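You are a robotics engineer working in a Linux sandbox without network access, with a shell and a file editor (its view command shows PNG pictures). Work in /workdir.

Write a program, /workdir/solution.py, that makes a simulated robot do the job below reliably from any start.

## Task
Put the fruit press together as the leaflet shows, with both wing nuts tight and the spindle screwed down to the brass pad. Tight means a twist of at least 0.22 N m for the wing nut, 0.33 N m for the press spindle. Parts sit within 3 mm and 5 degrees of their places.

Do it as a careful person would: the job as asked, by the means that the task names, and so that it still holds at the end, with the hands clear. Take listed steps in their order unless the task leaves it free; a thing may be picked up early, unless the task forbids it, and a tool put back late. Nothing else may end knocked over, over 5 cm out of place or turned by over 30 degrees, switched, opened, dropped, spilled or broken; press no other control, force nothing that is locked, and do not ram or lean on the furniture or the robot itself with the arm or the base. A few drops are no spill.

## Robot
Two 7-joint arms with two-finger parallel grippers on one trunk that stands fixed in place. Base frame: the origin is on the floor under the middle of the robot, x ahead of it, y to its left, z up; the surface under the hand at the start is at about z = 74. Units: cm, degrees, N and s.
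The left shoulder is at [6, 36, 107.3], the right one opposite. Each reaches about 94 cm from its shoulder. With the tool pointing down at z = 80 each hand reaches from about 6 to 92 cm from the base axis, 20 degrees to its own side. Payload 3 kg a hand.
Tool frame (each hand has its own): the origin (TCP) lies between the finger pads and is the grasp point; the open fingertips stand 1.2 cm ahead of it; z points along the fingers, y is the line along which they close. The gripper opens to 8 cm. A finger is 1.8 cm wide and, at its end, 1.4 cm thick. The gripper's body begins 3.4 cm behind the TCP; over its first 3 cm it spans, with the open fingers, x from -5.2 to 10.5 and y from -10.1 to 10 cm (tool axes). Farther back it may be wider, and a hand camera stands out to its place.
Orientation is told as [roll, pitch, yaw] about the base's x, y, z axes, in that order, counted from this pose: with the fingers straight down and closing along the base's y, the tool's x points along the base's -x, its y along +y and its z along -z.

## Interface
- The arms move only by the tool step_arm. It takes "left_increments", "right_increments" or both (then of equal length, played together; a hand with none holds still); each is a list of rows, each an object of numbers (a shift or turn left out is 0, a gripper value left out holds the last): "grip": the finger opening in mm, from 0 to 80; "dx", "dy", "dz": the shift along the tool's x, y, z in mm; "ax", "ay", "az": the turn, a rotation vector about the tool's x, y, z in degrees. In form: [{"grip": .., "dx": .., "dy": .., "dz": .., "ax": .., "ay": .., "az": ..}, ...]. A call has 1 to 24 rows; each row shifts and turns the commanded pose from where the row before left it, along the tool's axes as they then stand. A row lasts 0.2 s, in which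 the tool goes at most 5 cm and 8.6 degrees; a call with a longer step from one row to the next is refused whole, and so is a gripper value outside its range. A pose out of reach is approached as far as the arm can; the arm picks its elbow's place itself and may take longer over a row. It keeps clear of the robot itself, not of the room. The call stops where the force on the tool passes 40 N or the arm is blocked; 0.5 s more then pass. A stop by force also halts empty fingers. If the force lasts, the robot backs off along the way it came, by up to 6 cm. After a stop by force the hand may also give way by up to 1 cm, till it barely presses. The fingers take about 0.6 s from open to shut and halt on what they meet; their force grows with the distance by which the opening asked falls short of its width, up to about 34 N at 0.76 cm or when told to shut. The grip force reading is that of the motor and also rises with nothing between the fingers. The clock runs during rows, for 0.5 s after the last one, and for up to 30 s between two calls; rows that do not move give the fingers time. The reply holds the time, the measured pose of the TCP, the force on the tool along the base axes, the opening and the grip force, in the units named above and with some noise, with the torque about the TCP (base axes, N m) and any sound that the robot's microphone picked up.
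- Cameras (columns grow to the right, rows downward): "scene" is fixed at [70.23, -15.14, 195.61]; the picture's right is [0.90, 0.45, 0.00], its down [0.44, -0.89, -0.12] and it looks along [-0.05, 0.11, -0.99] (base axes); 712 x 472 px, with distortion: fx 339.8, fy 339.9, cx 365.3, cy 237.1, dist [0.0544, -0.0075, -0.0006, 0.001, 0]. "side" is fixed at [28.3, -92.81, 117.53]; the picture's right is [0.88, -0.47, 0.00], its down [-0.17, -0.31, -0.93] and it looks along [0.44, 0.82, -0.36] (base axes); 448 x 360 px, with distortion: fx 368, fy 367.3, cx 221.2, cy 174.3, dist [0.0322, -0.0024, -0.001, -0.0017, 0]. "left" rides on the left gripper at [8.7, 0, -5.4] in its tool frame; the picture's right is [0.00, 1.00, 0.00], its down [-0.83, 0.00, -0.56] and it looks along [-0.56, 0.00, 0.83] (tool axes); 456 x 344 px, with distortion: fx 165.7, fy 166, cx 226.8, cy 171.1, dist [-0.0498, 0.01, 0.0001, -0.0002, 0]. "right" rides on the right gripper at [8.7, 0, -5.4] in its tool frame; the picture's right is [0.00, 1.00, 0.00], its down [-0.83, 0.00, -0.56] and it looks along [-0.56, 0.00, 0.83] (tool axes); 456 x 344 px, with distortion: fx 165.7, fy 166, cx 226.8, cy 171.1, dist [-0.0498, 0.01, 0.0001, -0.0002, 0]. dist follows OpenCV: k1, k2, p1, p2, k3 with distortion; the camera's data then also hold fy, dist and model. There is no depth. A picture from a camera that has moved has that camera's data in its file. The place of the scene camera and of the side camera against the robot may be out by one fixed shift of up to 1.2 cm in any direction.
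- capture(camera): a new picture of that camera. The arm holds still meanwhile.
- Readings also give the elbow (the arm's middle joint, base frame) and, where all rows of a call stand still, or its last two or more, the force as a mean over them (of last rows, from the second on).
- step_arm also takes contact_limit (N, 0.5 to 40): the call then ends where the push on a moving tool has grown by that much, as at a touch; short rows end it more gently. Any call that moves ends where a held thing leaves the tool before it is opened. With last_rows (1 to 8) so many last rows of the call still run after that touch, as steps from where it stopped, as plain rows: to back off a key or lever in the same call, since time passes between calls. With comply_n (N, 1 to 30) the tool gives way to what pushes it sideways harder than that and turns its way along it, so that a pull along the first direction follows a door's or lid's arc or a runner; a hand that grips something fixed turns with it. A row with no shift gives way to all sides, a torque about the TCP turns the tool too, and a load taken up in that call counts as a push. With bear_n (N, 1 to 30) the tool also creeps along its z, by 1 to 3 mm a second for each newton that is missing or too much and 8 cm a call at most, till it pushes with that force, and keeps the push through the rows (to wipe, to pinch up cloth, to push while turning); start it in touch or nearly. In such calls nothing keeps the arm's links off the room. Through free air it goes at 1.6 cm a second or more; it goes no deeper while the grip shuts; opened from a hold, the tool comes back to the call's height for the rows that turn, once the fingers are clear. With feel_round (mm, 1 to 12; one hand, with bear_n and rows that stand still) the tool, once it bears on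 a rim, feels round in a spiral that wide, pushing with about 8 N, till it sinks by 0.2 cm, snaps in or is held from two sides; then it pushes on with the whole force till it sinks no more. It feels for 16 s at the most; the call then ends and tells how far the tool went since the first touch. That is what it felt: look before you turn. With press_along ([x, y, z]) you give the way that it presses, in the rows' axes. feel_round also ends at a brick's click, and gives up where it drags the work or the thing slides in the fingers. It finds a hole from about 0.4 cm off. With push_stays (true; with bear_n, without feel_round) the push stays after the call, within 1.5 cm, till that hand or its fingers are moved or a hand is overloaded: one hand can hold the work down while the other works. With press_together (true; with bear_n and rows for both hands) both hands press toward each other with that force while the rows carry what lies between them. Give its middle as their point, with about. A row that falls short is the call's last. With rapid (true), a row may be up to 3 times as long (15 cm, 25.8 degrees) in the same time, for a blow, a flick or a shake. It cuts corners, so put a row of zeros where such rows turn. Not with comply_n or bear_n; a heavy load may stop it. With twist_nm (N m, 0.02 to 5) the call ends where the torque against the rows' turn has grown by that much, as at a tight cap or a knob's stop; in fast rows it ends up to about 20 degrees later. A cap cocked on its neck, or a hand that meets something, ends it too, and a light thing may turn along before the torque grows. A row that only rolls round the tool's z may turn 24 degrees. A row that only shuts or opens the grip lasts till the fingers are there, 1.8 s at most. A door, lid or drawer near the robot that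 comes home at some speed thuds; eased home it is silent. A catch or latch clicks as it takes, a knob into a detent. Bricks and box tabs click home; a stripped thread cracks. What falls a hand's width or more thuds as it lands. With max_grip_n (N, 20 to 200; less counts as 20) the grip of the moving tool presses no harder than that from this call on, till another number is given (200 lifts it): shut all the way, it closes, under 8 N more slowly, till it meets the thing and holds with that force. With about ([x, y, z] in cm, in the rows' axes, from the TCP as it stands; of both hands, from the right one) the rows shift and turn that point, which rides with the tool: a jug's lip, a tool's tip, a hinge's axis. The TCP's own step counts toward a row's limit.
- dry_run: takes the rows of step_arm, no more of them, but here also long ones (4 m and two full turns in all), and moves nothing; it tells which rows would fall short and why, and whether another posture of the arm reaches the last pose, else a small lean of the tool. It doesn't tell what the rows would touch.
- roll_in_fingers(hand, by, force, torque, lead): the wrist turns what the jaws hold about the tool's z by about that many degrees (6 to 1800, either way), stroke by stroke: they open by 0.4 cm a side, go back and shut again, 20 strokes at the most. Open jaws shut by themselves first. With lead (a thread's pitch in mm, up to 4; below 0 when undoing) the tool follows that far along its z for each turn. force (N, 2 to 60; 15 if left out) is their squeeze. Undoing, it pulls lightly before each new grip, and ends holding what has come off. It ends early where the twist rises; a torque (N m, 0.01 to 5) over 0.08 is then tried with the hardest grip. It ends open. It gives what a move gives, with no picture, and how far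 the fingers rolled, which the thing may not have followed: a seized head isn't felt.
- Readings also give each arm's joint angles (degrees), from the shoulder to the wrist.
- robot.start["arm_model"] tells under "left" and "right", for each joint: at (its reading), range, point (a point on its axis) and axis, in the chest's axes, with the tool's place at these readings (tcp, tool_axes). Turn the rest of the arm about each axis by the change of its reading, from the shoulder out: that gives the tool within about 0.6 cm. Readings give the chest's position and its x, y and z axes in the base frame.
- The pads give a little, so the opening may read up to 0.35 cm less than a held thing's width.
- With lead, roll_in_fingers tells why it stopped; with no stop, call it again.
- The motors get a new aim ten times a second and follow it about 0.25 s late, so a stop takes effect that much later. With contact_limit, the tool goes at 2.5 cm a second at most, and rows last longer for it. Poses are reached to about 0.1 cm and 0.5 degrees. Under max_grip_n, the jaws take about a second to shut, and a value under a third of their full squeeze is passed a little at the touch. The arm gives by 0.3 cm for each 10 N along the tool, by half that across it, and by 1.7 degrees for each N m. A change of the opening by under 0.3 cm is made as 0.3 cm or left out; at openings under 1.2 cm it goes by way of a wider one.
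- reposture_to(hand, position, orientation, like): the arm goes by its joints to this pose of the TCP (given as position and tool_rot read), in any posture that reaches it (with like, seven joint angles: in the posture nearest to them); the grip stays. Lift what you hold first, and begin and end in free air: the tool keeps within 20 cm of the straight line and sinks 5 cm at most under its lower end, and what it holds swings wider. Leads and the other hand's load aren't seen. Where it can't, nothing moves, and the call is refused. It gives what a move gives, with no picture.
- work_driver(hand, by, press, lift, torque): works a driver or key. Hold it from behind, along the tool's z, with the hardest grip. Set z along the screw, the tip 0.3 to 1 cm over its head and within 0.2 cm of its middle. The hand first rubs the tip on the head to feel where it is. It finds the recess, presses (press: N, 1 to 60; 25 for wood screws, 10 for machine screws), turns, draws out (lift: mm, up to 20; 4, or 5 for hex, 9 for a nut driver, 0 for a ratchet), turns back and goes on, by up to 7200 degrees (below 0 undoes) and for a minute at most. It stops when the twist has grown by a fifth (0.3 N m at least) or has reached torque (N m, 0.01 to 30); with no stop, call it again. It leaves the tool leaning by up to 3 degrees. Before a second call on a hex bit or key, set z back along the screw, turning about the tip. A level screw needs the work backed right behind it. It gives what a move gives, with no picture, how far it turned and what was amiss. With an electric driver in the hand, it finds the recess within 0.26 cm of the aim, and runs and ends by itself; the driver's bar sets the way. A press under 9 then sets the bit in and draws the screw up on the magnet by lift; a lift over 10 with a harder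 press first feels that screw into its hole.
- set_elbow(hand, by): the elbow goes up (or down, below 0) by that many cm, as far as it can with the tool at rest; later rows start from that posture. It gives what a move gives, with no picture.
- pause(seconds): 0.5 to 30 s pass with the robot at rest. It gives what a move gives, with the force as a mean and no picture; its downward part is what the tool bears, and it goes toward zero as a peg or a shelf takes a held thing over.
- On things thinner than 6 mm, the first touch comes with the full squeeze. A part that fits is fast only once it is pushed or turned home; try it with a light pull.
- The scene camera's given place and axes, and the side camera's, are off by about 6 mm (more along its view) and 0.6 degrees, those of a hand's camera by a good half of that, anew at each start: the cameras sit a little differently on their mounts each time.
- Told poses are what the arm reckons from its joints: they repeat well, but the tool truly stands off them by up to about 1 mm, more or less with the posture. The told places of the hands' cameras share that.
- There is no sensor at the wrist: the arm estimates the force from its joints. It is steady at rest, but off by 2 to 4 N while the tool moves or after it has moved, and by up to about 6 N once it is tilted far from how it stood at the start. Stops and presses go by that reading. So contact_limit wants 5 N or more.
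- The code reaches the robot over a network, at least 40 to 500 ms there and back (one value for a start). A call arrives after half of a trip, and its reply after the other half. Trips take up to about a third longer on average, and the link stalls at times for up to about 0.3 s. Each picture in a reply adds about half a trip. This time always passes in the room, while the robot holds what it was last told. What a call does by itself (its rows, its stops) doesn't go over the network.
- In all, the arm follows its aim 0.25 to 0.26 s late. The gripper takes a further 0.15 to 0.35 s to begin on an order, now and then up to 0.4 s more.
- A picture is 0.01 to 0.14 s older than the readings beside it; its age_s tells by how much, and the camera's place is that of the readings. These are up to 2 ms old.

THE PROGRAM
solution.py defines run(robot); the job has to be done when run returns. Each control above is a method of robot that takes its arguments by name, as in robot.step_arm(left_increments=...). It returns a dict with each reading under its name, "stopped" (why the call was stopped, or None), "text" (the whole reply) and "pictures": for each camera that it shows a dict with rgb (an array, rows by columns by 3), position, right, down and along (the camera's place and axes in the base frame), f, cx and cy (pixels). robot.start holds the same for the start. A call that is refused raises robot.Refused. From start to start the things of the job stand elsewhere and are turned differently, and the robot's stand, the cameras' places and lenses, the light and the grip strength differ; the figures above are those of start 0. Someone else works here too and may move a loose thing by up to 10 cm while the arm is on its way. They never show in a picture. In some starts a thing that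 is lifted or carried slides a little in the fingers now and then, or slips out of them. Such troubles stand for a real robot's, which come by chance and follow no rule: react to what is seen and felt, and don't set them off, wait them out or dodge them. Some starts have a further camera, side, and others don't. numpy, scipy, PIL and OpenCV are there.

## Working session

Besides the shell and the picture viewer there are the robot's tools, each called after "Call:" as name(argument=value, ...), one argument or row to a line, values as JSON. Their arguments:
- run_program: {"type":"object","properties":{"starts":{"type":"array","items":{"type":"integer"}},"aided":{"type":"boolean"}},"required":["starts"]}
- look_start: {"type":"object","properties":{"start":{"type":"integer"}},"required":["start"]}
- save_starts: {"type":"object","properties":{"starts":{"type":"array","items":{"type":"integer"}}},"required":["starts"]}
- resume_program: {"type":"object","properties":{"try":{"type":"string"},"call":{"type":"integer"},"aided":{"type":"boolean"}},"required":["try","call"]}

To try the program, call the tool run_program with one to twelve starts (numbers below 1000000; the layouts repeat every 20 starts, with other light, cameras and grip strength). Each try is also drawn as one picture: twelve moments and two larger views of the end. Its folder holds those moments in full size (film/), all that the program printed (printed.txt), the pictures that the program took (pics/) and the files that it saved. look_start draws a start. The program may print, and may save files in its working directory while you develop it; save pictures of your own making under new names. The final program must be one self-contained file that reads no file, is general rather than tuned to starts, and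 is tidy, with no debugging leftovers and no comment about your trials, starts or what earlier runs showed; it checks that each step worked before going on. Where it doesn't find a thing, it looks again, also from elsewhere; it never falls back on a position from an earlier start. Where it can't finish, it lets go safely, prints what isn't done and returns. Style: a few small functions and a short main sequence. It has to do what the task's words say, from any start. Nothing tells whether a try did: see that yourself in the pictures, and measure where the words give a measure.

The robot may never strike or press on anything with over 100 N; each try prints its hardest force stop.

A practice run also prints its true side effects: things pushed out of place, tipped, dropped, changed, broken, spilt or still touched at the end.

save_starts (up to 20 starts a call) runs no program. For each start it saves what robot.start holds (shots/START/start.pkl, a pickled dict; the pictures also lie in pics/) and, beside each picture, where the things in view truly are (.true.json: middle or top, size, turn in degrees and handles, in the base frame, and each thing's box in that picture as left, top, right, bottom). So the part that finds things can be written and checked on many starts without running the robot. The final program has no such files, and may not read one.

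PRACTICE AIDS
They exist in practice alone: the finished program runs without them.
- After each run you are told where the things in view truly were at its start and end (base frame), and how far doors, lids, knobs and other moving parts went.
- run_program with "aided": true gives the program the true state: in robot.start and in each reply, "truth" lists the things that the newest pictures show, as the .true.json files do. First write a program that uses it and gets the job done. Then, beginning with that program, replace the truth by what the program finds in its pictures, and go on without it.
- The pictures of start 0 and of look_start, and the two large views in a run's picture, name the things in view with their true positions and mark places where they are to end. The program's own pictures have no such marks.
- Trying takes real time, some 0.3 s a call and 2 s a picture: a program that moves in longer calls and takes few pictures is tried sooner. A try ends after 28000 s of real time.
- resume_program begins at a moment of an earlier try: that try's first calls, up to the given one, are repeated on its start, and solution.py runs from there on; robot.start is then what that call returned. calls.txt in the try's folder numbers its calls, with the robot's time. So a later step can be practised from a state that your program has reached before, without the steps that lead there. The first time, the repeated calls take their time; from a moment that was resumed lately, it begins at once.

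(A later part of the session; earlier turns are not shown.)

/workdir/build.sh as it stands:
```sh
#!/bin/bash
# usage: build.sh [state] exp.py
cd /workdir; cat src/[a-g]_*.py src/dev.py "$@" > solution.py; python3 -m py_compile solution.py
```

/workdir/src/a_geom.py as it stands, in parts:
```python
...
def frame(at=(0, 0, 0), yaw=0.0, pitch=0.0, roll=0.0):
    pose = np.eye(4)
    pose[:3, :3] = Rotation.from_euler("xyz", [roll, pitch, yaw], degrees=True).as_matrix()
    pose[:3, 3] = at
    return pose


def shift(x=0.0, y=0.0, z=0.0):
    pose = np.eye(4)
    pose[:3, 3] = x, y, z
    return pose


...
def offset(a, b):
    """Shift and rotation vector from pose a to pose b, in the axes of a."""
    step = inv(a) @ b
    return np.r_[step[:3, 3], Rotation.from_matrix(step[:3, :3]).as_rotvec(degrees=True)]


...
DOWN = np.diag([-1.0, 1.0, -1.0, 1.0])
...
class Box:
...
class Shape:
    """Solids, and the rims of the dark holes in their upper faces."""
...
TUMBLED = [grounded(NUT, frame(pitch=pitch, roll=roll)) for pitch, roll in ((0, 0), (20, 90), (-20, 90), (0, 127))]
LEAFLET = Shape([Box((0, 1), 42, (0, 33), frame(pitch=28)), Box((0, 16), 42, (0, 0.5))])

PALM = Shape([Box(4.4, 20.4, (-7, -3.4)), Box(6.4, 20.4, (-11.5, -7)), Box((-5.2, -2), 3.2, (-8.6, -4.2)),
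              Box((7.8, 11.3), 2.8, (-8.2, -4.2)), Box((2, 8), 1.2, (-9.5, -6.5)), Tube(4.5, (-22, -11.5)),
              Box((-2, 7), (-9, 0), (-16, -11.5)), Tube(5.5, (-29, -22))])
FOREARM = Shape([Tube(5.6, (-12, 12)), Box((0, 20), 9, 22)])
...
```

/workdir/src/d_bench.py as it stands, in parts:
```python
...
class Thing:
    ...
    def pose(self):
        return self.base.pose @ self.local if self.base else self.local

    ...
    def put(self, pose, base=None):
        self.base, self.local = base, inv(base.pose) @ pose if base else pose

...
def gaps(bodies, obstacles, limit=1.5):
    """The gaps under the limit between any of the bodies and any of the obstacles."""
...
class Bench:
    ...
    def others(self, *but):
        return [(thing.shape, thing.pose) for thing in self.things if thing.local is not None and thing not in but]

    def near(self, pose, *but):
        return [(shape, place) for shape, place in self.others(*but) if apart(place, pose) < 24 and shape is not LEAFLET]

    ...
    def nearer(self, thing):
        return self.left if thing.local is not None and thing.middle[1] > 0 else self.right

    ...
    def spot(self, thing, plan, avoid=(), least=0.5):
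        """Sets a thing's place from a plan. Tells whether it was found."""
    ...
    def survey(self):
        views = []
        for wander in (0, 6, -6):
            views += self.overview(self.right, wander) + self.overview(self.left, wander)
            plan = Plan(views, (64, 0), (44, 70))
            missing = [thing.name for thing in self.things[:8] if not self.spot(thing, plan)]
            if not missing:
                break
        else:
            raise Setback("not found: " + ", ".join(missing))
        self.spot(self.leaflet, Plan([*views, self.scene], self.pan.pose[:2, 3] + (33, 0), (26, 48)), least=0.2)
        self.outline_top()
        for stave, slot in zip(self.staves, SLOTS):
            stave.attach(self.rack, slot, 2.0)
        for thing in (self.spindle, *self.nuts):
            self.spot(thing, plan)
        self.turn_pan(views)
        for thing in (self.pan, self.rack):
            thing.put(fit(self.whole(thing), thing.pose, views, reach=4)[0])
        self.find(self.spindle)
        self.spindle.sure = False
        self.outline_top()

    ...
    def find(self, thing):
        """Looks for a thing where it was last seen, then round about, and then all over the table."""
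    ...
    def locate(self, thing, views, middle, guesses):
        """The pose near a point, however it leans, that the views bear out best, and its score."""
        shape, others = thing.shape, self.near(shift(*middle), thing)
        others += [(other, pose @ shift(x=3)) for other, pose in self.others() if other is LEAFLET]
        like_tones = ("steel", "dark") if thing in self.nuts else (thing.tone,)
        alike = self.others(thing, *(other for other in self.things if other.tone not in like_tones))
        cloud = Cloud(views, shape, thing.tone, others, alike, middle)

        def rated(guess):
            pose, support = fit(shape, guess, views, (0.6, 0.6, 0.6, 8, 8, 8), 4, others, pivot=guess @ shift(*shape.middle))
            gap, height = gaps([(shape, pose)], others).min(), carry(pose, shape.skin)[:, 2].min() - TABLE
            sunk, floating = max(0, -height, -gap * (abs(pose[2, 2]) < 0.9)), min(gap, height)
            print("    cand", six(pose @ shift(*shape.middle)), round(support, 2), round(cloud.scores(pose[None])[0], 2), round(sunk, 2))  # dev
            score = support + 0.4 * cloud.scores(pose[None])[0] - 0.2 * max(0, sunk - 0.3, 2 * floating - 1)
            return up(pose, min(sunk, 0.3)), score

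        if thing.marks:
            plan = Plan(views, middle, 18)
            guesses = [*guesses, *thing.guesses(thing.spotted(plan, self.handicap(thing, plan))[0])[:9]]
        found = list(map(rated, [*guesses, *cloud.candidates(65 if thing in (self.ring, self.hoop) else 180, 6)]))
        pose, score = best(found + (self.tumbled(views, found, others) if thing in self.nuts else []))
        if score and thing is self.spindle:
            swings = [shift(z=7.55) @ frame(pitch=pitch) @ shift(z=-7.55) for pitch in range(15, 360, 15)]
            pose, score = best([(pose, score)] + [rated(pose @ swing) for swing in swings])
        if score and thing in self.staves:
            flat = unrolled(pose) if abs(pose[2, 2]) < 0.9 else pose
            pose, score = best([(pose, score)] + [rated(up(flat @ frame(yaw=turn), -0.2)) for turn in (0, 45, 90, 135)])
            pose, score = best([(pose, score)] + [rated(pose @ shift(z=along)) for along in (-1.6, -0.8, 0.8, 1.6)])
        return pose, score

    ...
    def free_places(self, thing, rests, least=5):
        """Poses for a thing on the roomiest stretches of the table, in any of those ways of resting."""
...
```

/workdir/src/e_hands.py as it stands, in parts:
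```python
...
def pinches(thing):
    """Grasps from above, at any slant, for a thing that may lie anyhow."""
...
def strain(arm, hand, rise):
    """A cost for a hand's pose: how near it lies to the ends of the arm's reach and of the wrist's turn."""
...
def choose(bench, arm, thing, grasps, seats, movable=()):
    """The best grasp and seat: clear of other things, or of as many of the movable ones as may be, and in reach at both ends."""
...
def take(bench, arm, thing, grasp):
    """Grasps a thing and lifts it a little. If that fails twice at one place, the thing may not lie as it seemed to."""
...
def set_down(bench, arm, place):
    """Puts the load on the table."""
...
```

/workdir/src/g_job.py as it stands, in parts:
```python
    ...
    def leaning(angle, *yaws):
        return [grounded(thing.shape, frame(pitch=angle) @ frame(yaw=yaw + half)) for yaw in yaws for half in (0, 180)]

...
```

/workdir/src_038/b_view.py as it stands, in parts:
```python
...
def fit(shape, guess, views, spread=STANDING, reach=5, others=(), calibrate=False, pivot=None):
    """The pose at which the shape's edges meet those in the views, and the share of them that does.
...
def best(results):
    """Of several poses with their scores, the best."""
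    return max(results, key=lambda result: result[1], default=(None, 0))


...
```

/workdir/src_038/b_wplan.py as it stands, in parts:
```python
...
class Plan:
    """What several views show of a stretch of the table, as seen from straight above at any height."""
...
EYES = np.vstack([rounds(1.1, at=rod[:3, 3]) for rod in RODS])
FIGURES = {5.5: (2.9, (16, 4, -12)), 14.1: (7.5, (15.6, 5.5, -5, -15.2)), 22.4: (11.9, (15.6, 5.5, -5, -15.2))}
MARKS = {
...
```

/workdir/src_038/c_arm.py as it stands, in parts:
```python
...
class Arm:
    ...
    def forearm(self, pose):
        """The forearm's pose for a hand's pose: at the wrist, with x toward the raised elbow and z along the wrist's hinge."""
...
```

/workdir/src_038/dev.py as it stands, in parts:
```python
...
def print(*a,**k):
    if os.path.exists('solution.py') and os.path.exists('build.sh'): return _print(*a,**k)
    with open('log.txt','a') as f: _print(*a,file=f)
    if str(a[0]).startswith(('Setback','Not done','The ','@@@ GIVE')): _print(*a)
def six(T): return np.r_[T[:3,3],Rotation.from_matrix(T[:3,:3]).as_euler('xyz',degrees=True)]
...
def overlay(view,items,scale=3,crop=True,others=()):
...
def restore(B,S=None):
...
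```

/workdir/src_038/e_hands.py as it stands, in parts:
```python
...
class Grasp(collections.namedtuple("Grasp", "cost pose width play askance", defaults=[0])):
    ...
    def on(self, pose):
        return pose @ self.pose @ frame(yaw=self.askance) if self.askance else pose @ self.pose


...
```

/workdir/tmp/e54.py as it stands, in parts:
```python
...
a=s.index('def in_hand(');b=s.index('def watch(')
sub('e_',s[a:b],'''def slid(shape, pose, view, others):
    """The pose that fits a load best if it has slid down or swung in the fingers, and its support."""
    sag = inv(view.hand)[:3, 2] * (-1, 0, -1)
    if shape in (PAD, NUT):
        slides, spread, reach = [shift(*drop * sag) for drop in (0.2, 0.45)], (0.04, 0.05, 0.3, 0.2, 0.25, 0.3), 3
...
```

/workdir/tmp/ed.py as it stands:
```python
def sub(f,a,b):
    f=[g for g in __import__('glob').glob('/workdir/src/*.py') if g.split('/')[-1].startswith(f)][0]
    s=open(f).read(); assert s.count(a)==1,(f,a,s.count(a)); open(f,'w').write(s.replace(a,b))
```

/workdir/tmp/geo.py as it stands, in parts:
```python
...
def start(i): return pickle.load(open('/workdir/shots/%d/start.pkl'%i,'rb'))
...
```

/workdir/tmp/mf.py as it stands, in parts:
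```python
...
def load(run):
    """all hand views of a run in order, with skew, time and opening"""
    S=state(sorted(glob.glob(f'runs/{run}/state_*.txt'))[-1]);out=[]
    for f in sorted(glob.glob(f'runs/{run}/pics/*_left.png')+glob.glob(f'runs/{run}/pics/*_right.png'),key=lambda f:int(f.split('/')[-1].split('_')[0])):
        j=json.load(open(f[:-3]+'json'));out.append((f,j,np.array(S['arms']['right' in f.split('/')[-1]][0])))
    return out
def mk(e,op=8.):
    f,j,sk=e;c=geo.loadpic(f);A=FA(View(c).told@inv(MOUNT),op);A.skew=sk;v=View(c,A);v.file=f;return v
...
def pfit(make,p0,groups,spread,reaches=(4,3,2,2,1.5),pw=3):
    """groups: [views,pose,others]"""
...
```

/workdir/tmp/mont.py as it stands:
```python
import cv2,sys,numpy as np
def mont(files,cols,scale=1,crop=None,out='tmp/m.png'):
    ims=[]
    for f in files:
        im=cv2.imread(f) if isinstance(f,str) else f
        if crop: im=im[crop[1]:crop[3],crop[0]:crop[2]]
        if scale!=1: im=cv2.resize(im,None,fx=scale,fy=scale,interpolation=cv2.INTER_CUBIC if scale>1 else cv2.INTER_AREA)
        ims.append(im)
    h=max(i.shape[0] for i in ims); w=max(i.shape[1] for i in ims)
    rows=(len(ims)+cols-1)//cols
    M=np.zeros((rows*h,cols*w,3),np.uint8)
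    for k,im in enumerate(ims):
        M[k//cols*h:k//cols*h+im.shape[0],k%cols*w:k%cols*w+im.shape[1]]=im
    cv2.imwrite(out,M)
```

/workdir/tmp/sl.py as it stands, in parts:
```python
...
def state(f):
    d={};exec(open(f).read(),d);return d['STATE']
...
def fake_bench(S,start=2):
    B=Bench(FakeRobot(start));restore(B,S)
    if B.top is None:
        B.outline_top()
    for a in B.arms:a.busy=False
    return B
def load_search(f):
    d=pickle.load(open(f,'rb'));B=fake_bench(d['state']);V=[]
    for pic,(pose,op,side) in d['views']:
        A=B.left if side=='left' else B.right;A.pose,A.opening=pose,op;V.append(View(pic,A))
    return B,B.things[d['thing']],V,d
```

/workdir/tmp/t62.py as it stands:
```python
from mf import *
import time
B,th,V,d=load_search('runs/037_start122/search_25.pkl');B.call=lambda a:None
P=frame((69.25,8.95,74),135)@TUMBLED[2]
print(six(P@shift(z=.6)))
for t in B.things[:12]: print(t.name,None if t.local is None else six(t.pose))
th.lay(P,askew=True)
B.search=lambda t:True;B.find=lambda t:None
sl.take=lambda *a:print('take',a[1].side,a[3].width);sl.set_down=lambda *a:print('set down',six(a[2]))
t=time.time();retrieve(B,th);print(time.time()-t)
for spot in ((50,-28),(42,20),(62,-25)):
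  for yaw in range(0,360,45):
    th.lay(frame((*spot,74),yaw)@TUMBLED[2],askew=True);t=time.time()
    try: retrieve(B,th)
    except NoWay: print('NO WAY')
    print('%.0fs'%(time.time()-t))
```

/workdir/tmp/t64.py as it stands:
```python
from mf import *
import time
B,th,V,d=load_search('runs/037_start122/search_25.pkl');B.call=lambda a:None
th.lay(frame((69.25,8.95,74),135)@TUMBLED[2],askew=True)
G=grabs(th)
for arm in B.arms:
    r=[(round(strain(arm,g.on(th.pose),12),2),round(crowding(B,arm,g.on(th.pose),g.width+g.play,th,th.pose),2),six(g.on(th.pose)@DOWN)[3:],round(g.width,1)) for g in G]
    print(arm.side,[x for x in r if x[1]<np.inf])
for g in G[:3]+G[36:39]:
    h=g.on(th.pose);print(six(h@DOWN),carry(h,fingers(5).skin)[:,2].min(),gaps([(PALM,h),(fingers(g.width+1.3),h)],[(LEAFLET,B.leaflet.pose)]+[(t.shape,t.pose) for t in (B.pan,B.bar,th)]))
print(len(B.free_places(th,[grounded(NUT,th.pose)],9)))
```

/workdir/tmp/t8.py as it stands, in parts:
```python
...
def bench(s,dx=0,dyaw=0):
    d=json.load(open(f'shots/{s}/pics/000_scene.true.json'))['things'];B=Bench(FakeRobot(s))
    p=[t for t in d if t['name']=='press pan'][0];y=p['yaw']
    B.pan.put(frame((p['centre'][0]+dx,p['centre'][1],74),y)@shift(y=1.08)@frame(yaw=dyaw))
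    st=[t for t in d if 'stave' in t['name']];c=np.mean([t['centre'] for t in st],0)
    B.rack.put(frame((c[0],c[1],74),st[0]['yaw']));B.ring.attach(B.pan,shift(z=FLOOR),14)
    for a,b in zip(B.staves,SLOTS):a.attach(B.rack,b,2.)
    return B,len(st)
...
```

```bash
cd /workdir; cat >> tmp/t64.py <<'E'
for g in G[:5]+G[-5:]:
    h=g.on(th.pose)
    for arm in B.arms:
        obst=[(t.name,gaps([(PALM,h),(FOREARM,arm.forearm(h))],[(t.shape,t.pose)])[1:]) for t in B.things if t.local is not None]
        print(arm.side,six(h@DOWN)[3:],round(strain(arm,h,12),2),[(n,x) for n,x in obst if x.min()<1.5])
E
python3 tmp/t64.py
```

```text
left []
right []
[69.25  8.95 75.45  0.    0.   -0.  ] 74.25 [1.5  0.04 1.03 1.5  1.5  1.21 1.5  1.5  0.54]
[69.25  8.95 75.45  0.    4.    0.  ] 74.1901423133185 [ 1.5  -0.38  1.29  1.5   1.5   1.3   1.5   1.5   0.54]
[69.25  8.95 75.45  0.   -4.   -0.  ] 74.1901423133185 [1.5  0.48 0.47 1.5  1.5  1.13 1.5  1.5  0.53]
[69.25  8.95 75.45 -0.    4.   70.  ] 74.1901423133185 [ 1.5  -1.89  1.46  1.5   1.5  -0.57  1.5   1.5   0.65]
[69.25  8.95 75.45  0.   -4.   70.  ] 74.1901423133185 [ 1.5  -1.82  0.47  1.5   1.5  -0.59  1.5   1.5   0.61]
[69.25  8.95 75.45  0.   11.   70.  ] 74.10031928402391 [ 1.5  -2.12  1.5   1.5   1.5  -0.68  1.5   1.5   0.65]
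204
left [ 0.  0. -0.] 0.07 [('pan', array([1.03, 1.5 ])), ('bar', array([1.5 , 0.45])), ('leaflet', array([0.04, 1.5 ]))]
right [ 0.  0. -0.] 0.31 [('pan', array([1.03, 0.98])), ('bar', array([1.5 , 0.53])), ('leaflet', array([0.04, 1.5 ]))]
left [0. 4. 0.] 0.07 [('pan', array([1.29, 1.5 ])), ('leaflet', array([-0.38,  1.5 ]))]
right [0. 4. 0.] 0.54 [('pan', array([1.29, 1.5 ])), ('leaflet', array([-0.38,  1.5 ]))]
left [ 0. -4. -0.] 0.07 [('pan', array([0.47, 0.24])), ('bar', array([ 1.5 , -0.82])), ('leaflet', array([0.48, 1.5 ]))]
right [ 0. -4. -0.] 0.17 [('pan', array([ 0.47, -0.68])), ('bar', array([ 1.5 , -0.92])), ('leaflet', array([0.48, 1.5 ]))]
left [ 0. 11.  0.] 0.07 [('leaflet', array([-0.79,  1.5 ]))]
right [ 0. 11.  0.] inf [('leaflet', array([-0.79,  1.5 ]))]
left [  0. -11.   0.] 0.07 [('pan', array([-0.76, -2.87])), ('hoop', array([0.43, 0.13])), ('bar', array([ 1.5, -2.9])), ('leaflet', array([1.26, 1.5 ])), ('stave', array([1.03, 1.5 ])), ('stave', array([1.5 , 0.93])), ('stave', array([1.5, 0.4])), ('stave', array([1.5 , 0.44])), ('stave', array([1.5 , 1.17]))]
right [  0. -11.   0.] 0.08 [('pan', array([-0.76, -3.58])), ('hoop', array([0.43, 0.78])), ('bar', array([ 1.5 , -2.96])), ('leaflet', array([1.26, 1.5 ])), ('stave', array([1.03, 1.5 ])), ('stave', array([1.5 , 1.21])), ('stave', array([1.5 , 1.14]))]
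left [  0.   0. -10.] 0.06 [('pan', array([0.85, 1.5 ])), ('bar', array([1.5 , 0.45])), ('leaflet', array([-0.03,  1.5 ]))]
right [  0.   0. -10.] 0.32 [('pan', array([0.85, 0.98])), ('bar', array([1.5 , 0.53])), ('leaflet', array([-0.03,  1.5 ]))]
left [  0.   4. -10.] 0.06 [('pan', array([0.93, 1.5 ])), ('leaflet', array([-0.45,  1.5 ]))]
right [  0.   4. -10.] 0.51 [('pan', array([0.93, 1.5 ])), ('leaflet', array([-0.45,  1.5 ]))]
left [  0.  -4. -10.] 0.06 [('pan', array([0.47, 0.28])), ('hoop', array([0.91, 1.5 ])), ('bar', array([ 1.5 , -0.72])), ('leaflet', array([0.41, 1.5 ]))]
right [  0.  -4. -10.] 0.2 [('pan', array([ 0.47, -0.6 ])), ('hoop', array([0.91, 1.5 ])), ('bar', array([ 1.5 , -0.89])), ('leaflet', array([0.41, 1.5 ]))]
left [  0.  11. -10.] 0.06 [('pan', array([1.11, 1.5 ])), ('leaflet', array([-0.79,  1.5 ]))]
right [  0.  11. -10.] inf [('pan', array([1.11, 1.5 ])), ('leaflet', array([-0.79,  1.5 ]))]
left [  0. -11. -10.] 0.06 [('pan', array([-0.28, -2.75])), ('hoop', array([-0.43,  0.39])), ('bar', array([ 1.5 , -2.73])), ('leaflet', array([1.19, 1.5 ])), ('stave', array([0.16, 1.5 ])), ('stave', array([0.84, 1.07])), ('stave', array([1.5 , 0.64])), ('stave', array([1.5 , 0.72])), ('stave', array([1.5 , 1.45]))]
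right [  0. -11. -10.] 0.1 [('pan', array([-0.28, -3.37])), ('hoop', array([-0.43,  0.99])), ('bar', array([ 1.5 , -2.88])), ('leaflet', array([1.19, 1.5 ])), ('stave', array([0.16, 1.5 ])), ('stave', array([0.84, 1.47])), ('stave', array([1.5 , 1.38]))]
```

```bash
cd /workdir; cat > tmp/t65.py <<'E'
from mf import *
def make(p): return Shape([Box((0,p[2]),p[0],(0,p[3]),frame(pitch=p[1]))])
G=[]
for n in (25,19,3):
    B,th,V,d=load_search('runs/037_start122/search_%02d.pkl'%n)
    G.append([V,B.leaflet.pose@shift(x=2),B.others(B.leaflet,th)])
L=make([41,28,.3,31])
for k,g in enumerate(G):
    g[1],s=fit(L,g[1],g[0],(2,2,.04,0,0,4),10,g[2]);print(six(g[1]),s)
p,poses=pfit(make,[41,28,.3,31],G,(2,2,.3,0,0,4),reaches=(8,6,5,4,3,2,2),pw=.3)
print([six(q) for q in poses])
V=G[0][0]
ims=[overlay(v,[(make(p),poses[0])],scale=1,crop=False) for v in V]
cv2.imwrite('tmp/a.png',np.vstack([np.hstack(ims[:3]),np.hstack(ims[3:])]))
E
python3 tmp/t65.py
```

```text
[73.39 -0.55 74.31  0.    0.   -6.42] 0.7671009771986971
[73.41 -0.55 74.27  0.    0.   -6.4 ] 0.7155378486055777
[73.49 -0.58 74.28  0.    0.   -6.45] 0.8317929759704251
[42.005, 29.765, 0.3, 31.0] [np.float64(0.94), np.float64(0.95), np.float64(0.98)]
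[array([73.26, -1.04, 74.51,  0.  ,  0.  , -6.32]), array([73.25, -1.04, 74.51,  0.  ,  0.  , -6.34]), array([73.42, -1.03, 74.41,  0.  ,  0.  , -6.47])]
```

View /workdir/tmp/a.png

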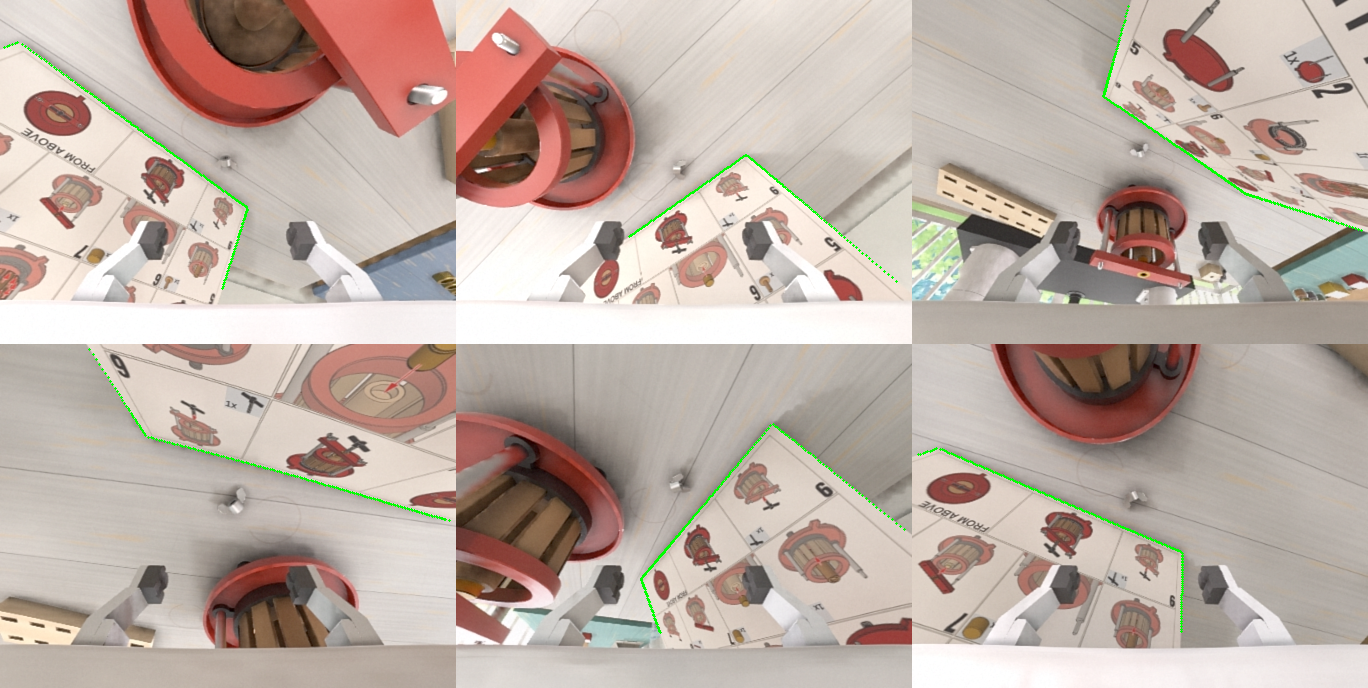

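```bash
cd /workdir; cat > tmp/t66.py <<'E'
from mf import *
import time
sl.print=lambda *a,**k:None
SHEET=Shape([Box((0,.3),42,(0,29.7),frame((0,0,.45),pitch=30))])
ims=[]
for run in sorted(glob.glob('runs/03[0-6]_start*')):
    fs=sorted(glob.glob(run+'/state_*.txt'))
    if len(fs)<3 or not fs[0].endswith(('00007.txt','00008.txt','00009.txt','00010.txt','00011.txt','00012.txt','00013.txt')) and int(fs[0][-9:-4])>30: continue
    try:
        B=fake_bench(state(fs[1]));E=load(run[5:])[2:10]
    except Exception as e: print(run,e);continue
    if B.leaflet.local is None: print(run,'no leaflet');continue
    V=[mk((f,j,np.eye(4))) for f,j,s in E];t=time.time()
    r=[fit(SHEET,B.leaflet.pose@frame((x,0,0),yaw),V,(2,2,.04,0,0,4),10,B.others(B.leaflet)) for x in (0,2.5) for yaw in (-3,3)]
    p,s=best(r)
    print(run[5:],six(B.leaflet.pose)[[0,1,5]],offset(B.leaflet.pose,p)[[0,1,5]],np.array([x[1] for x in r]),'%.0fs'%(time.time()-t),flush=True)
E
python3 tmp/t66.py
```

```text
031_start40 [87.33  6.67  0.  ] [ 2.07  0.83 -3.44] [0.59 0.59 0.59 0.59] 4s
031_start47 [76.    1.67  9.  ] [ 1.73  0.83 -2.39] [0.65 0.66 0.66 0.66] 4s
031_start49 [ 84.67 -18.     9.  ] [ 3.05  0.79 -2.15] [0.82 0.3  0.82 0.82] 4s
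031_start51 [ 77.67 -10.    12.  ] [ 1.72  0.76 -0.89] [0.75 0.75 0.75 0.75] 3s
032_start12 [ 79.   -15.67   6.  ] [ 2.22  0.98 -2.34] [0.54 0.92 0.92 0.92] 3s
032_start13 [89.67 -7.    0.  ] [ 1.51  0.84 -3.77] [0.59 0.59 0.59 0.59] 4s
032_start14 [69.67  4.    6.  ] [ 1.69  0.32 -0.17] [0.82 0.82 0.82 0.82] 3s
032_start15 [73. -9.  6.] [ 1.99  0.95 -8.59] [0.86 0.2  0.86 0.86] 4s
033_start14 [69.67  4.33  6.  ] [ 1.65  0.02 -0.18] [0.82 0.82 0.82 0.82] 3s
033_start15 [72.67 -8.33  3.  ] [ 2.22  0.4  -5.57] [0.9 0.9 0.9 0.9] 4s
033_start17 [ 84.   -11.67   6.  ] [ 1.94  0.11 -2.18] [0.59 0.59 0.59 0.59] 3s
033_start19 [78.33  1.   -3.  ] [ 1.83  1.08 -3.22] [0.72 0.72 0.72 0.72] 4s
034_start112 [ 80.67 -15.     6.  ] [ 0.5   0.74 -2.53] [0.86 0.86 0.86 0.86] 3s
034_start114 [70.  4.  9.] [ 2.09  0.7  -3.  ] [0.71 0.71 0.71 0.71] 6s
034_start115 [72. -8.  0.] [ 2.28  0.67 -2.65] [0.67 0.28 0.67 0.67] 6s
034_start117 [ 83.67 -12.     6.  ] [ 2.06  0.73 -2.06] [0.69 0.69 0.69 0.69] 5s
035_start10 [81.67  1.    9.  ] [ 1.82  1.06 -2.44] [0.77 0.77 0.77 0.77] 5s
035_start16 [71.   -6.33  3.  ] [ 2.12  0.93 -5.01] [0.87 0.36 0.87 0.87] 5s
035_start3 [100.    -3.67   0.  ] [ 2.04  1.4  -2.68] [0.76 0.83 0.77 0.86] 4s
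035_start6 [87.    5.67  3.  ] [ 1.75  0.55 -1.46] [0.56 0.56 0.56 0.56] 3s
036_start118 [89.67  4.33  6.  ] [ 1.8   1.27 -5.32] [0.54 0.54 0.54 0.54] 3s
036_start119 [78.33  1.67 -3.  ] [ 2.55  0.49 -2.75] [0.91 0.91 0.91 0.91] 3s
036_start121 [90.  3.  0.] [2.42 1.45 0.26] [0.59 0.67 0.67 0.71] 3s
036_start122 [71. -2. -3.] [ 2.44  0.84 -3.71] [0.79 0.79 0.79 0.79] 4s
```

```bash
cd /workdir; cat > tmp/e5.py <<'E'
from ed import sub
sub('a_','''LEAFLET = Shape([Box((0, 1), 42, (0, 33), frame(pitch=28)), Box((0, 16), 42, (0, 0.5))])
''','''SHEET = Shape([Box((0, 0.3), 42, (0, 29.7), frame((0, 0, 0.45), pitch=30))])
LEAFLET = Shape([Box((-0.5, 1), 43, (0, 32.5), frame(pitch=30)), Box((0, 16), 43, (0, 0.5))])
''')
sub('b_wplan','''FIGURES = {5.5: (2.9, (16, 4, -12)), 14.1: (7.5, (15.6, 5.5, -5, -15.2)), 22.4: (11.9, (15.6, 5.5, -5, -15.2))}''',
'''FIGURES = {5.5: (2.9, (16, 4, -12)), 14.1: (7.5, (15.6, 5.5, -5, -15.2)), 22.4: (11.9, (15.6, 5.5, -5, -15.2))}''')
sub('d_','''        self.spot(self.leaflet, Plan([*views, self.scene], self.pan.pose[:2, 3] + (33, 0), (26, 48)), least=0.2)
''','''        if self.spot(self.leaflet, Plan([*views, self.scene], self.pan.pose[:2, 3] + (33, 0), (26, 48)), least=0.2):
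            guess = self.leaflet.pose @ frame((2, 0.8, 0), -3)
            self.leaflet.put(fit(SHEET, guess, views, (2, 2, 0.04, 0, 0, 4), 10, self.others(self.leaflet))[0])
            print("leaflet", six(self.leaflet.pose))  # dev
''')
sub('d_','''        shape, others = thing.shape, self.near(shift(*middle), thing)
        others += [(other, pose @ shift(x=3)) for other, pose in self.others() if other is LEAFLET]
''','''        shape, others = thing.shape, self.near(shift(*middle), thing) + [other for other in self.others() if other[0] is LEAFLET]
''')
E
python3 tmp/e5.py; sed -i 's/^th.lay(P,askew=True)/th.lay(P,askew=True);B.leaflet.put(frame((73.4,-1.2,74),-6.7))/' tmp/t62.py; python3 tmp/t62.py | tail -n +13 | tr '\n' ' ' | sed 's/  lies nut/\n/g' | sed 's/  */ /g'
```

```text
nut [ 39.35 -16.42 74. 0. 0. 153.15] 
 [ 69.25 8.95 74.88 90. -20. 135. ] choose nut 0.12 [69.25 8.95 75.45 0. 4. 10. ] [ 64. 30. 75.45 0. 4. -50. ] in the way 0 take left 3.9623922683561594 set down [ 62.96 30.28 74.88 90. -20. 75. ] 9.806892156600952 
 [ 50. -28. 74.88 90. -20. 0. ] choose nut 1.99 [ 50. -28.83 75.73 0. -20. 90. ] [ 54.43 -35.83 76.44 11.95 45.71 50.36] in the way 0 take right 3.8 set down [ 54.23 -35.61 74.37 25. 0. -30. ] 8s 
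 [ 50. -28. 74.88 90. -20. 45. ] choose nut 2.03 [ 50.59 -28.59 75.73 0. -20. 135. ] [ 54.43 -35.83 76.44 11.95 45.71 50.36] in the way 0 take right 3.8 set down [ 54.23 -35.61 74.37 25. 0. -30. ] 7s 
 [ 50. -28. 74.88 90. -20. 90. ] choose nut 2.07 [ 50.83 -28. 75.73 0. -20. 180. ] [ 54.43 -35.83 76.44 11.95 45.71 50.36] in the way 0 take right 3.8 set down [ 54.23 -35.61 74.37 25. 0. -30. ] 10s 
 [ 50. -28. 74.88 90. -20. 135. ] choose nut 2.6 [ 49.59 -27.98 75.73 0. -20. -45. ] [ 48.73 -47.89 76.45 0. 50. 30. ] in the way 0 take right 1.6 set down [ 48.54 -48.93 75.87 -60. -90. 0. ] 13s 
 [ 50. -28. 74.88 90. -20. 180. ] choose nut 2.35 [ 50. -27.17 75.73 0. -20. -90. ] [ 54.43 -35.83 76.44 11.95 45.71 50.36] in the way 0 take right 3.8 set down [ 54.23 -35.61 74.37 25. 0. -30. ] 6s 
 [ 50. -28. 74.88 90. -20. -135. ] choose nut 2.37 [ 49.41 -27.41 75.73 0. -20. -45. ] [ 54.43 -35.83 76.44 11.95 45.71 50.36] in the way 0 take right 3.8 set down [ 54.23 -35.61 74.37 25. 0. -30. ] 8s 
 [ 50. -28. 74.88 90. -20. -90. ] choose nut 2.01 [ 49.17 -28. 75.73 0. -20. -0. ] [ 54.43 -35.83 76.44 11.95 45.71 50.36] in the way 0 take right 3.8 set down [ 54.23 -35.61 74.37 25. 0. -30. ] 6s 
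 [ 50. -28. 74.88 90. -20. -45. ] choose nut 2.03 [ 49.41 -28.59 75.73 0. -20. 45. ] [ 54.43 -35.83 76.44 11.95 45.71 50.36] in the way 0 take right 3.8 set down [ 54.23 -35.61 74.37 25. 0. -30. ] 5s 
 [ 42. 20. 74.88 90. -20. 0. ] choose nut 3.24 [ 42.31 20.27 75.73 0. -20. 180. ] [ 64.11 29.27 76.45 0. 50. -60. ] in the way 0 take left 1.6 set down [ 63.07 29.46 75.87 -150. -90. 0. ] 10s 
 [ 42. 20. 74.88 90. -20. 45. ] choose nut 0.01 [ 42. 20. 75.45 0. 0. -60. ] [ 52. 24. 75.45 0. 0. -60. ] in the way 0 take left 3.8956923561664922 set down [ 51.24 24.76 74.88 90. -20. 45. ] 10s 
 [ 42. 20. 74.88 90. -20. 90. ] choose nut 3.7 [ 42.83 20. 75.73 0. -20. 180. ] [ 62.17 35.57 76.44 11.95 45.71 -39.64] in the way 0 take left 3.8 set down [ 62.39 35.77 74.37 25. 0. -120. ] 6s 
 [ 42. 20. 74.88 90. -20. 135. ] choose nut 2.36 [ 41.7 19.92 75.77 0. -10. -45. ] [ 64.11 29.27 76.45 0. 50. -60. ] in the way 0 take left 1.6 set down [ 63.07 29.46 75.87 90. -80. 120. ] 13s 
 [ 42. 20. 74.88 90. -20. 180. ] choose nut 2.64 [ 41.9 19.73 75.47 0. -10. -0. ] [ 63.99 29.46 76.25 0. 50. -60. ] in the way 0 take left 1.6 set down [ 63.07 29.46 75.87 90. -80. 120. ] 11s 
 [ 42. 20. 74.88 90. -20. -135. ] choose nut 3.89 [ 41.49 20.51 76.01 0. -10. -45. ] [ 62.38 35.34 76.45 14.76 55.44 -36.01] in the way 0 take left 3.8 set down [ 62.39 35.77 74.37 25. 0. -120. ] 5s 
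 [ 42. 20. 74.88 90. -20. -90. ] choose nut 0.01 [ 42. 20. 75.45 0. 0. -60. ] [ 52. 24. 75.45 0. 0. -60. ] in the way 0 take left 3.4755814528081572 set down [ 53.07 24. 74.88 90. -20. -90. ] 9s 
 [ 42. 20. 74.88 90. -20. -45. ] choose nut 1.92 [ 42.19 20.19 75.78 -0. 0. -45. ] [ 52.39 23.87 75.73 -0. 20. -60. ] in the way 0 take left 1.6 set down [ 52.93 24.54 74.88 90. 0. -60. ] 17s 
 [ 62. -25. 74.88 90. -20. 0. ] choose nut 1.98 [ 62. -25.83 75.73 0. -20. 90. ] [ 54.43 -35.83 76.44 11.95 45.71 50.36] in the way 0 take right 3.8 set down [ 54.23 -35.61 74.37 25. 0. -30. ] 5s 
 [ 62. -25. 74.88 90. -20. 45. ] choose nut 2.6 [ 62.59 -25.59 75.73 0. -20. 135. ] [ 54.43 -35.83 76.44 11.95 45.71 50.36] in the way 0 take right 3.8 set down [ 54.23 -35.61 74.37 25. 0. -30. ] 6s 
 [ 62. -25. 74.88 90. -20. 90. ] choose nut 3.04 [ 62.83 -25. 75.73 0. -20. 180. ] [ 54.43 -35.83 76.44 11.95 45.71 50.36] in the way 0 take right 3.8 set down [ 54.23 -35.61 74.37 25. 0. -30. ] 8s 
 [ 62. -25. 74.88 90. -20. 135. ] choose nut 2.58 [ 61.59 -24.98 75.73 0. -20. -45. ] [ 48.73 -47.89 76.45 0. 50. 30. ] in the way 0 take right 1.6 set down [ 48.54 -48.93 75.87 -60. -90. 0. ] 8s 
 [ 62. -25. 74.88 90. -20. 180. ] choose nut 5.08 [ 62. -24.27 76.01 0. -10. -90. ] [ 48.66 -33.62 76.45 14.76 55.44 53.99] in the way 0 take right 3.8 set down [ 48.23 -33.61 74.37 25. 0. -30. ] 6s 
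 [ 62. -25. 74.88 90. -20. -135. ] choose nut 2.05 [ 61.41 -24.41 75.73 0. -20. -45. ] [ 54.43 -35.83 76.44 11.95 45.71 50.36] in the way 0 take right 3.8 set down [ 54.23 -35.61 74.37 25. 0. -30. ] 4s 
 [ 62. -25. 74.88 90. -20. -90. ] choose nut 2.01 [ 61.17 -25. 75.73 0. -20. -0. ] [ 54.43 -35.83 76.44 11.95 45.71 50.36] in the way 0 take right 3.8 set down [ 54.23 -35.61 74.37 25. 0. -30. ] 4s 
 [ 62. -25. 74.88 90. -20. -45. ] choose nut 1.96 [ 61.41 -25.59 75.73 0. -20. 45. ] [ 54.43 -35.83 76.44 11.95 45.71 50.36] in the way 0 take right 3.8 set down [ 54.23 -35.61 74.37 25. 0. -30. ] 4s 
```

```bash
cd /workdir; cat tmp/res.py; cat > tmp/e6.py <<'E'
from ed import sub
sub('e_','''    + [(0.5, frame((0, 0, 1.6), yaw), 3.8) for yaw in (70, 90, 110)],''','''    + [(0.5, frame((0, 0, 1.3), yaw), 3.8) for yaw in (70, 90, 110)],''')
sub('e_','for back in (0.2, 0.6, 0.9, 1.15) for','for back in (0.2, 0.55, 0.72, 0.9, 1.15) for')
sub('g_','NUT: [leaning(25, 90), leaning(90, 0), leaning(90, 10, -10), leaning(90, 90)]}','NUT: [leaning(25, 90, 70, 110), leaning(90, 0), leaning(90, 10, -10)]}')
E
python3 tmp/e6.py; python3 tmp/t62.py | tail -n +13 | tr '\n' ' ' | sed 's/  lies nut/\n/g' | sed 's/  */ /g' | head -14; grep -n "spot leaflet" -A0 runs/036_start122/log.txt; sed -n 700,704p runs/036_start122/calls.txt | cut -c1-200
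```

```text
_init=Bench.__init__
def _resumed(self,robot):
    _init(self,robot)
    if robot.start['clock']>5: restore(self)
Bench.__init__=_resumed
nut [ 39.35 -16.42 74. 0. 0. 153.15] 
 [ 69.25 8.95 74.88 90. -20. 135. ] choose nut 0.12 [69.25 8.95 75.45 0. 4. 10. ] [ 64. 30. 75.45 0. 4. -50. ] in the way 0 take left 3.9623922683561594 set down [ 62.96 30.28 74.88 90. -20. 75. ] 8.036064147949219 
 [ 50. -28. 74.88 90. -20. 0. ] choose nut 1.48 [ 50. -28.47 75.56 0. -20. 90. ] [ 48.36 -47.79 76.06 0. 45. 30. ] in the way 0 take right 3.8 set down [ 48.39 -47.77 74.37 23.66 -8.31 -41.74] 7s 
 [ 50. -28. 74.88 90. -20. 45. ] choose nut 1.53 [ 50.33 -28.33 75.56 0. -20. 135. ] [ 48.36 -47.79 76.06 0. 45. 30. ] in the way 0 take right 3.8 set down [ 48.39 -47.77 74.37 23.66 -8.31 -41.74] 7s 
 [ 50. -28. 74.88 90. -20. 90. ] choose nut 1.57 [ 50.47 -28. 75.56 0. -20. 180. ] [ 48.36 -47.79 76.06 0. 45. 30. ] in the way 0 take right 3.8 set down [ 48.39 -47.77 74.37 23.66 -8.31 -41.74] 7s 
 [ 50. -28. 74.88 90. -20. 135. ] choose nut 2.51 [ 49.63 -28.02 75.56 0. -20. -45. ] [ 48.61 -47.96 76.33 0. 50. 30. ] in the way 0 take right 1.6 set down [ 48.54 -48.93 75.87 -60. -90. 0. ] 17s 
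 [ 50. -28. 74.88 90. -20. 180. ] choose nut 1.81 [ 50. -27.53 75.56 0. -20. -90. ] [ 48.36 -47.79 76.06 0. 45. 30. ] in the way 0 take right 3.8 set down [ 48.39 -47.77 74.37 23.66 -8.31 -41.74] 7s 
 [ 50. -28. 74.88 90. -20. -135. ] choose nut 1.63 [ 49.67 -27.67 75.56 0. -20. -45. ] [ 48.36 -47.79 76.06 0. 45. 30. ] in the way 0 take right 3.8 set down [ 48.39 -47.77 74.37 23.66 -8.31 -41.74] 7s 
 [ 50. -28. 74.88 90. -20. -90. ] choose nut 1.5 [ 49.53 -28. 75.56 0. -20. -0. ] [ 48.36 -47.79 76.06 0. 45. 30. ] in the way 0 take right 3.8 set down [ 48.39 -47.77 74.37 23.66 -8.31 -41.74] 9s 
 [ 50. -28. 74.88 90. -20. -45. ] choose nut 1.46 [ 49.67 -28.33 75.56 0. -20. 45. ] [ 48.36 -47.79 76.06 0. 45. 30. ] in the way 0 take right 3.8 set down [ 48.39 -47.77 74.37 23.66 -8.31 -41.74] 6s 
 [ 42. 20. 74.88 90. -20. 0. ] choose nut 3.22 [ 42.25 20.27 75.56 0. -20. 180. ] [ 64.04 29.39 76.33 0. 50. -60. ] in the way 0 take left 1.6 set down [ 63.07 29.46 75.87 -150. -90. 0. ] 8s 
 [ 42. 20. 74.88 90. -20. 45. ] choose nut 0.01 [ 42. 20. 75.45 0. 0. -60. ] [ 52. 24. 75.45 0. 0. -60. ] in the way 0 take left 3.8956923561664922 set down [ 51.24 24.76 74.88 90. -20. 45. ] 11s 
 [ 42. 20. 74.88 90. -20. 90. ] choose nut 2.78 [ 42.47 20. 75.56 0. -20. 180. ] [ 64.21 29.64 76.06 0. 45. -60. ] in the way 0 take left 3.8 set down [ 64.23 29.61 74.37 23.66 -8.31 -131.74] 8s 
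 [ 42. 20. 74.88 90. -20. 135. ] choose nut 2.36 [ 41.7 19.92 75.77 0. -10. -45. ] [ 64.11 29.27 76.45 0. 50. -60. ] in the way 0 take left 1.6 set down [ 63.07 29.46 75.87 90. -80. 120. ] 15s 
11:spot leaflet [71. -2. 74.  0.  0. -3.] 0.57
700 1021.0 s capture
701 1022.5 s step_arm
702 1023.3 s step_arm
703 1028.8 s step_arm
704 1031.0 s step_arm
```

```bash
cd /workdir; cat > tmp/res2.py <<'E'

_init=Bench.__init__
def _resumed(self,robot):
    _init(self,robot)
    if robot.start['clock']>5: restore(self);self.leaflet.put(frame((73.4,-1.2,74),-6.7))
Bench.__init__=_resumed
_steps=steps
TIPS_DONE=[]
def tip(bench):
    nut=bench.nuts[0]
    bench.find(nut);TIPS_DONE.append(1)
    places=bench.free_places(nut,[TUMBLED[1+len(TIPS_DONE)%2]],8)
    for arm in sorted(bench.arms,key=lambda arm: arm is not bench.nearer(nut)):
        try: grasp,place=choose(bench,arm,nut,pinches(nut),places)
        except NoWay: continue
        take(bench,arm,nut,grasp);return set_down(bench,arm,place)
def steps(bench):
    if bench.left.reply['clock']>2000: return
    for s in _steps(bench):
        if s[1] is fasten_nut:
            if len(TIPS_DONE)<2: yield 'tip',tip
            return
        yield s
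E
./build.sh runs/036_start122/state_10233.txt tmp/res2.py
```

```text
(no output)
```

Call:
resume_program(
  try="036_start122",
  call=702,
)

```text
start 122: the program ran to its end; ended at 1462 s after 177 calls; force stops 0; side effects: none; picture: runs/038_start122/film.png
truly, at the start (base frame, cm): press pan middle [50.9, -0.7, 82.9], turned -91.0 degrees; socket ring middle [62.1, 35.0, 75.0], turned -16.0 degrees; oak stave middle [36.8, 47.1, 79.6], turned -101.0 degrees; oak stave middle [36.0, 42.6, 79.6], turned -101.0 degrees; oak stave middle [35.1, 38.1, 79.6], turned -101.0 degrees; oak stave middle [34.2, 33.6, 79.6], turned -101.0 degrees; oak stave middle [33.3, 29.1, 79.6], turned -101.0 degrees; oak stave middle [32.4, 24.6, 79.6], turned -101.0 degrees; oak stave middle [42.7, 46.0, 79.6], turned -101.0 degrees; oak stave middle [41.9, 41.5, 79.6], turned -101.0 degrees; oak stave middle [41.0, 37.0, 79.6], turned -101.0 degrees; oak stave middle [40.1, 32.4, 79.6], turned -101.0 degrees; oak stave middle [39.2, 27.9, 79.6], turned -101.0 degrees; oak stave middle [38.3, 23.4, 79.6], turned -101.0 degrees; top hoop middle [56.5, -23.7, 74.7], turned -92.0 degrees; beech ram middle [64.2, -41.6, 79.4], turned 47.0 degrees
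truly, at the end (base frame, cm): press pan middle [50.9, -0.7, 82.9], turned -91.0 degrees; socket ring middle [52.0, -0.7, 78.0], turned -91.0 degrees; oak stave middle [47.9, 3.6, 82.4], turned 44.0 degrees; oak stave middle [50.6, 5.1, 82.4], turned 14.0 degrees; oak stave middle [53.7, 5.1, 82.4], turned 164.0 degrees; oak stave middle [56.4, 3.5, 82.4], turned 134.0 degrees; oak stave middle [57.9, 0.7, 82.4], turned -76.0 degrees; oak stave middle [57.8, -2.4, 82.4], turned -106.0 degrees; oak stave middle [46.3, 1.0, 82.4], turned -106.0 degrees; oak stave middle [46.2, -2.1, 82.4], turned -76.0 degrees; oak stave middle [47.7, -4.8, 82.4], turned -46.0 degrees; oak stave middle [50.3, -6.4, 82.4], turned 164.0 degrees; oak stave middle [53.5, -6.5, 82.4], turned 14.0 degrees; oak stave middle [56.2, -5.0, 82.4], turned -136.0 degrees; top hoop middle [52.2, -0.6, 86.9], turned -64.0 degrees; beech ram middle [52.1, -0.7, 82.4], turned 46.0 degrees
Setback with picking up the nut: no way to pick up the fallen nut.
Setback with picking up the nut: the fingers missed the nut.
The press is together.
```

```bash
cd /workdir; grep -v "cand\|rest \|elbow" runs/038_start122/log.txt | cut -c1-210
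```

```text
##### retrieve
=== state at 1024.4
spot nut [ 39.67 -16.33  74.     0.     0.   125.  ] 0.94
  sight nut [ 0.12  0.27 -0.    0.    0.   30.79] 0.85
  search 0 0.58 [ 40.77 -15.49  74.71 127.13   0.45 -92.1 ]
    [s000]
  search 1 0.49 [ 40.53 -15.6   74.69 126.65   0.67 -85.33]
    [s001]
  search 2 0.64 [  70.02    8.05   74.85   90.36  -20.41 -153.04]
    [s002]
  search 3 0.68 [ 69.39   8.56  74.59 125.74  -1.05 156.95]
    [s003]
  lies nut [ 69.39   8.56  74.59 125.74  -1.05 156.95]
Setback with picking up the nut: no way to pick up the fallen nut.
    [s004]
##### retrieve
=== state at 1192.3
spot nut [ 39.38 -16.06  74.     0.     0.     0.  ] 1.04
  sight nut [ -0.     0.32  -0.     0.     0.   -25.62] 0.79
  search 4 0.81 [ 69.27   8.91  74.98  89.3  -18.74 137.46]
    [s005]
  search 5 0.78 [ 69.21   8.98  74.98  89.68 -18.38 135.05]
    [s006]
  lies nut [ 69.21   8.98  74.98  89.68 -18.38 135.05]
choose nut 0.12 [69.21  8.98 75.54 -0.    4.   10.  ] [ 64.    30.    75.45  -0.     4.   -50.  ]
  in the way 0
  sight nut [ 0.02 -0.01 -0.01 -0.17 -0.52 -0.  ] 0.66
  sight nut [ 0.05 -0.01 -0.    0.57  1.71  0.01] 0.64
  shut t=1277.3 [69.09  9.02 75.54 -0.2   3.8  11.  ] F [0.2 0.2 0.3] T [-0.09 -0.07  0.08] open 3.11 28.9  
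  held [ 0.06  0.03  0.02 -0.01 -0.    0.  ] 0.3
  slid? [-0.02  0.02  0.08 -0.01 -0.    0.  ] 0.28 False
  STOP t=1290.8 [ 63.95  30.03  75.5   -0.2    3.7  -50.3 ] F [0.  0.  1.5] T [0.05 0.05 0.16] open 3.11 28.9 stopped in row 6 (left hand): the force on the tool changed  
  set down, 0.06 left t=1290.8 [ 63.95  30.03  75.5   -0.2    3.7  -50.3 ] F [0.  0.  1.5] T [0.05 0.05 0.16] open 3.11 28.9 stopped in row 6 (left hand): the force on the tool changed  
##### retrieve
=== state at 1294.3
  search 6 0.89 [ 63.84  29.69  74.95  89.55 -19.31  84.58]
    [s007]
  search 7 0.76 [ 63.86  29.77  74.94  88.53 -19.45  82.93]
    [s008]
  lies nut [ 63.86  29.77  74.94  88.53 -19.45  82.93]
choose nut 1.68 [ 64.31  29.71  75.63   0.57 -18.61 172.24] [ 64.21  29.64  76.06   0.    45.   -60.  ]
  in the way 0
  sight nut [ 0.1  -0.03 -0.09 -1.02 -2.9  -0.07] 0.32
  sight nut [-0.12  0.05 -0.32  1.12  3.16  0.08] 0.33
  shut t=1376.3 [ 63.9   29.7   75.62   0.8  -18.5  172.6 ] F [-0.1 -1.2  1.4] T [0.22 0.06 0.  ] open 1.66 29.0  
Setback with picking up the nut: the fingers missed the nut.
    [s009]
##### retrieve
=== state at 1378.8
spot nut [ 39.38 -16.37  74.     0.     0.   125.  ] 1.03
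  sight nut [-0.01  0.02 -0.    0.    0.   29.04] 0.73
  search 8 0.9 [62.57 29.41 75.11  0.35  0.06 28.51]
    [s010]
  search 9 0.87 [62.57 29.42 75.1   1.23  0.3  29.36]
    [s011]
##### tip
=== state at 1447.2
spot nut [62.55 29.44 74.    0.    0.   20.  ] 1.16
  sight nut [ 0.01 -0.05 -0.    0.    0.    9.4 ] 0.73
##### tip
=== state at 1455.5
The press is together.
```

```bash
cd /workdir; cat tmp/sh.py; python3 tmp/sh.py 3 0.5 None 038_start122 3 8 9; ls runs/038_start122/pics | tail -20; grep -n "" runs/038_start122/calls.txt | tail -50 | head -30
```

```text
import sys,glob;sys.path.insert(0,'tmp')
from mont import *
a=sys.argv[1:];cols=int(a[0]);scale=float(a[1]);crop=eval(a[2]);fs=[]
for x in a[3:]:
    if '_' in x: run=x
    else: fs+=glob.glob(f'runs/{run}/s{int(x):03d}_*.jpg')
mont(fs,cols,scale,crop,'tmp/a.png')
899_left.json
899_left.png
903_left.json
903_left.png
910_right.json
910_right.png
914_left.json
914_left.png
918_left.json
918_left.png
923_left.json
923_left.png
927_left.json
927_left.png
931_left.json
931_left.png
934_left.json
934_left.png
938_left.json
938_left.png
830:830 1358.7 s dry_run
831:831 1364.2 s step_arm
832:832 1366.3 s step_arm
833:833 1367.5 s set_elbow
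834:834 1368.3 s step_arm
835:835 1369.2 s step_arm
836:836 1369.3 s capture
837:837 1370.8 s step_arm
838:838 1371.7 s step_arm
839:839 1371.8 s capture
840:840 1372.9 s step_arm
841:841 1374.3 s step_arm
842:842 1376.3 s step_arm
843:843 1376.4 s capture
844:844 1378.0 s step_arm
845:845 1378.8 s step_arm
846:846 1384.3 s step_arm
847:847 1385.7 s step_arm
848:848 1389.1 s step_arm
849:849 1390.7 s step_arm
850:850 1390.8 s capture
851:851 1396.6 s step_arm
852:852 1400.0 s step_arm
853:853 1400.8 s step_arm
854:854 1401.0 s capture
855:855 1404.9 s step_arm
856:856 1406.0 s set_elbow
857:857 1407.6 s step_arm
858:858 1407.8 s capture
859:859 1408.8 s set_elbow
```

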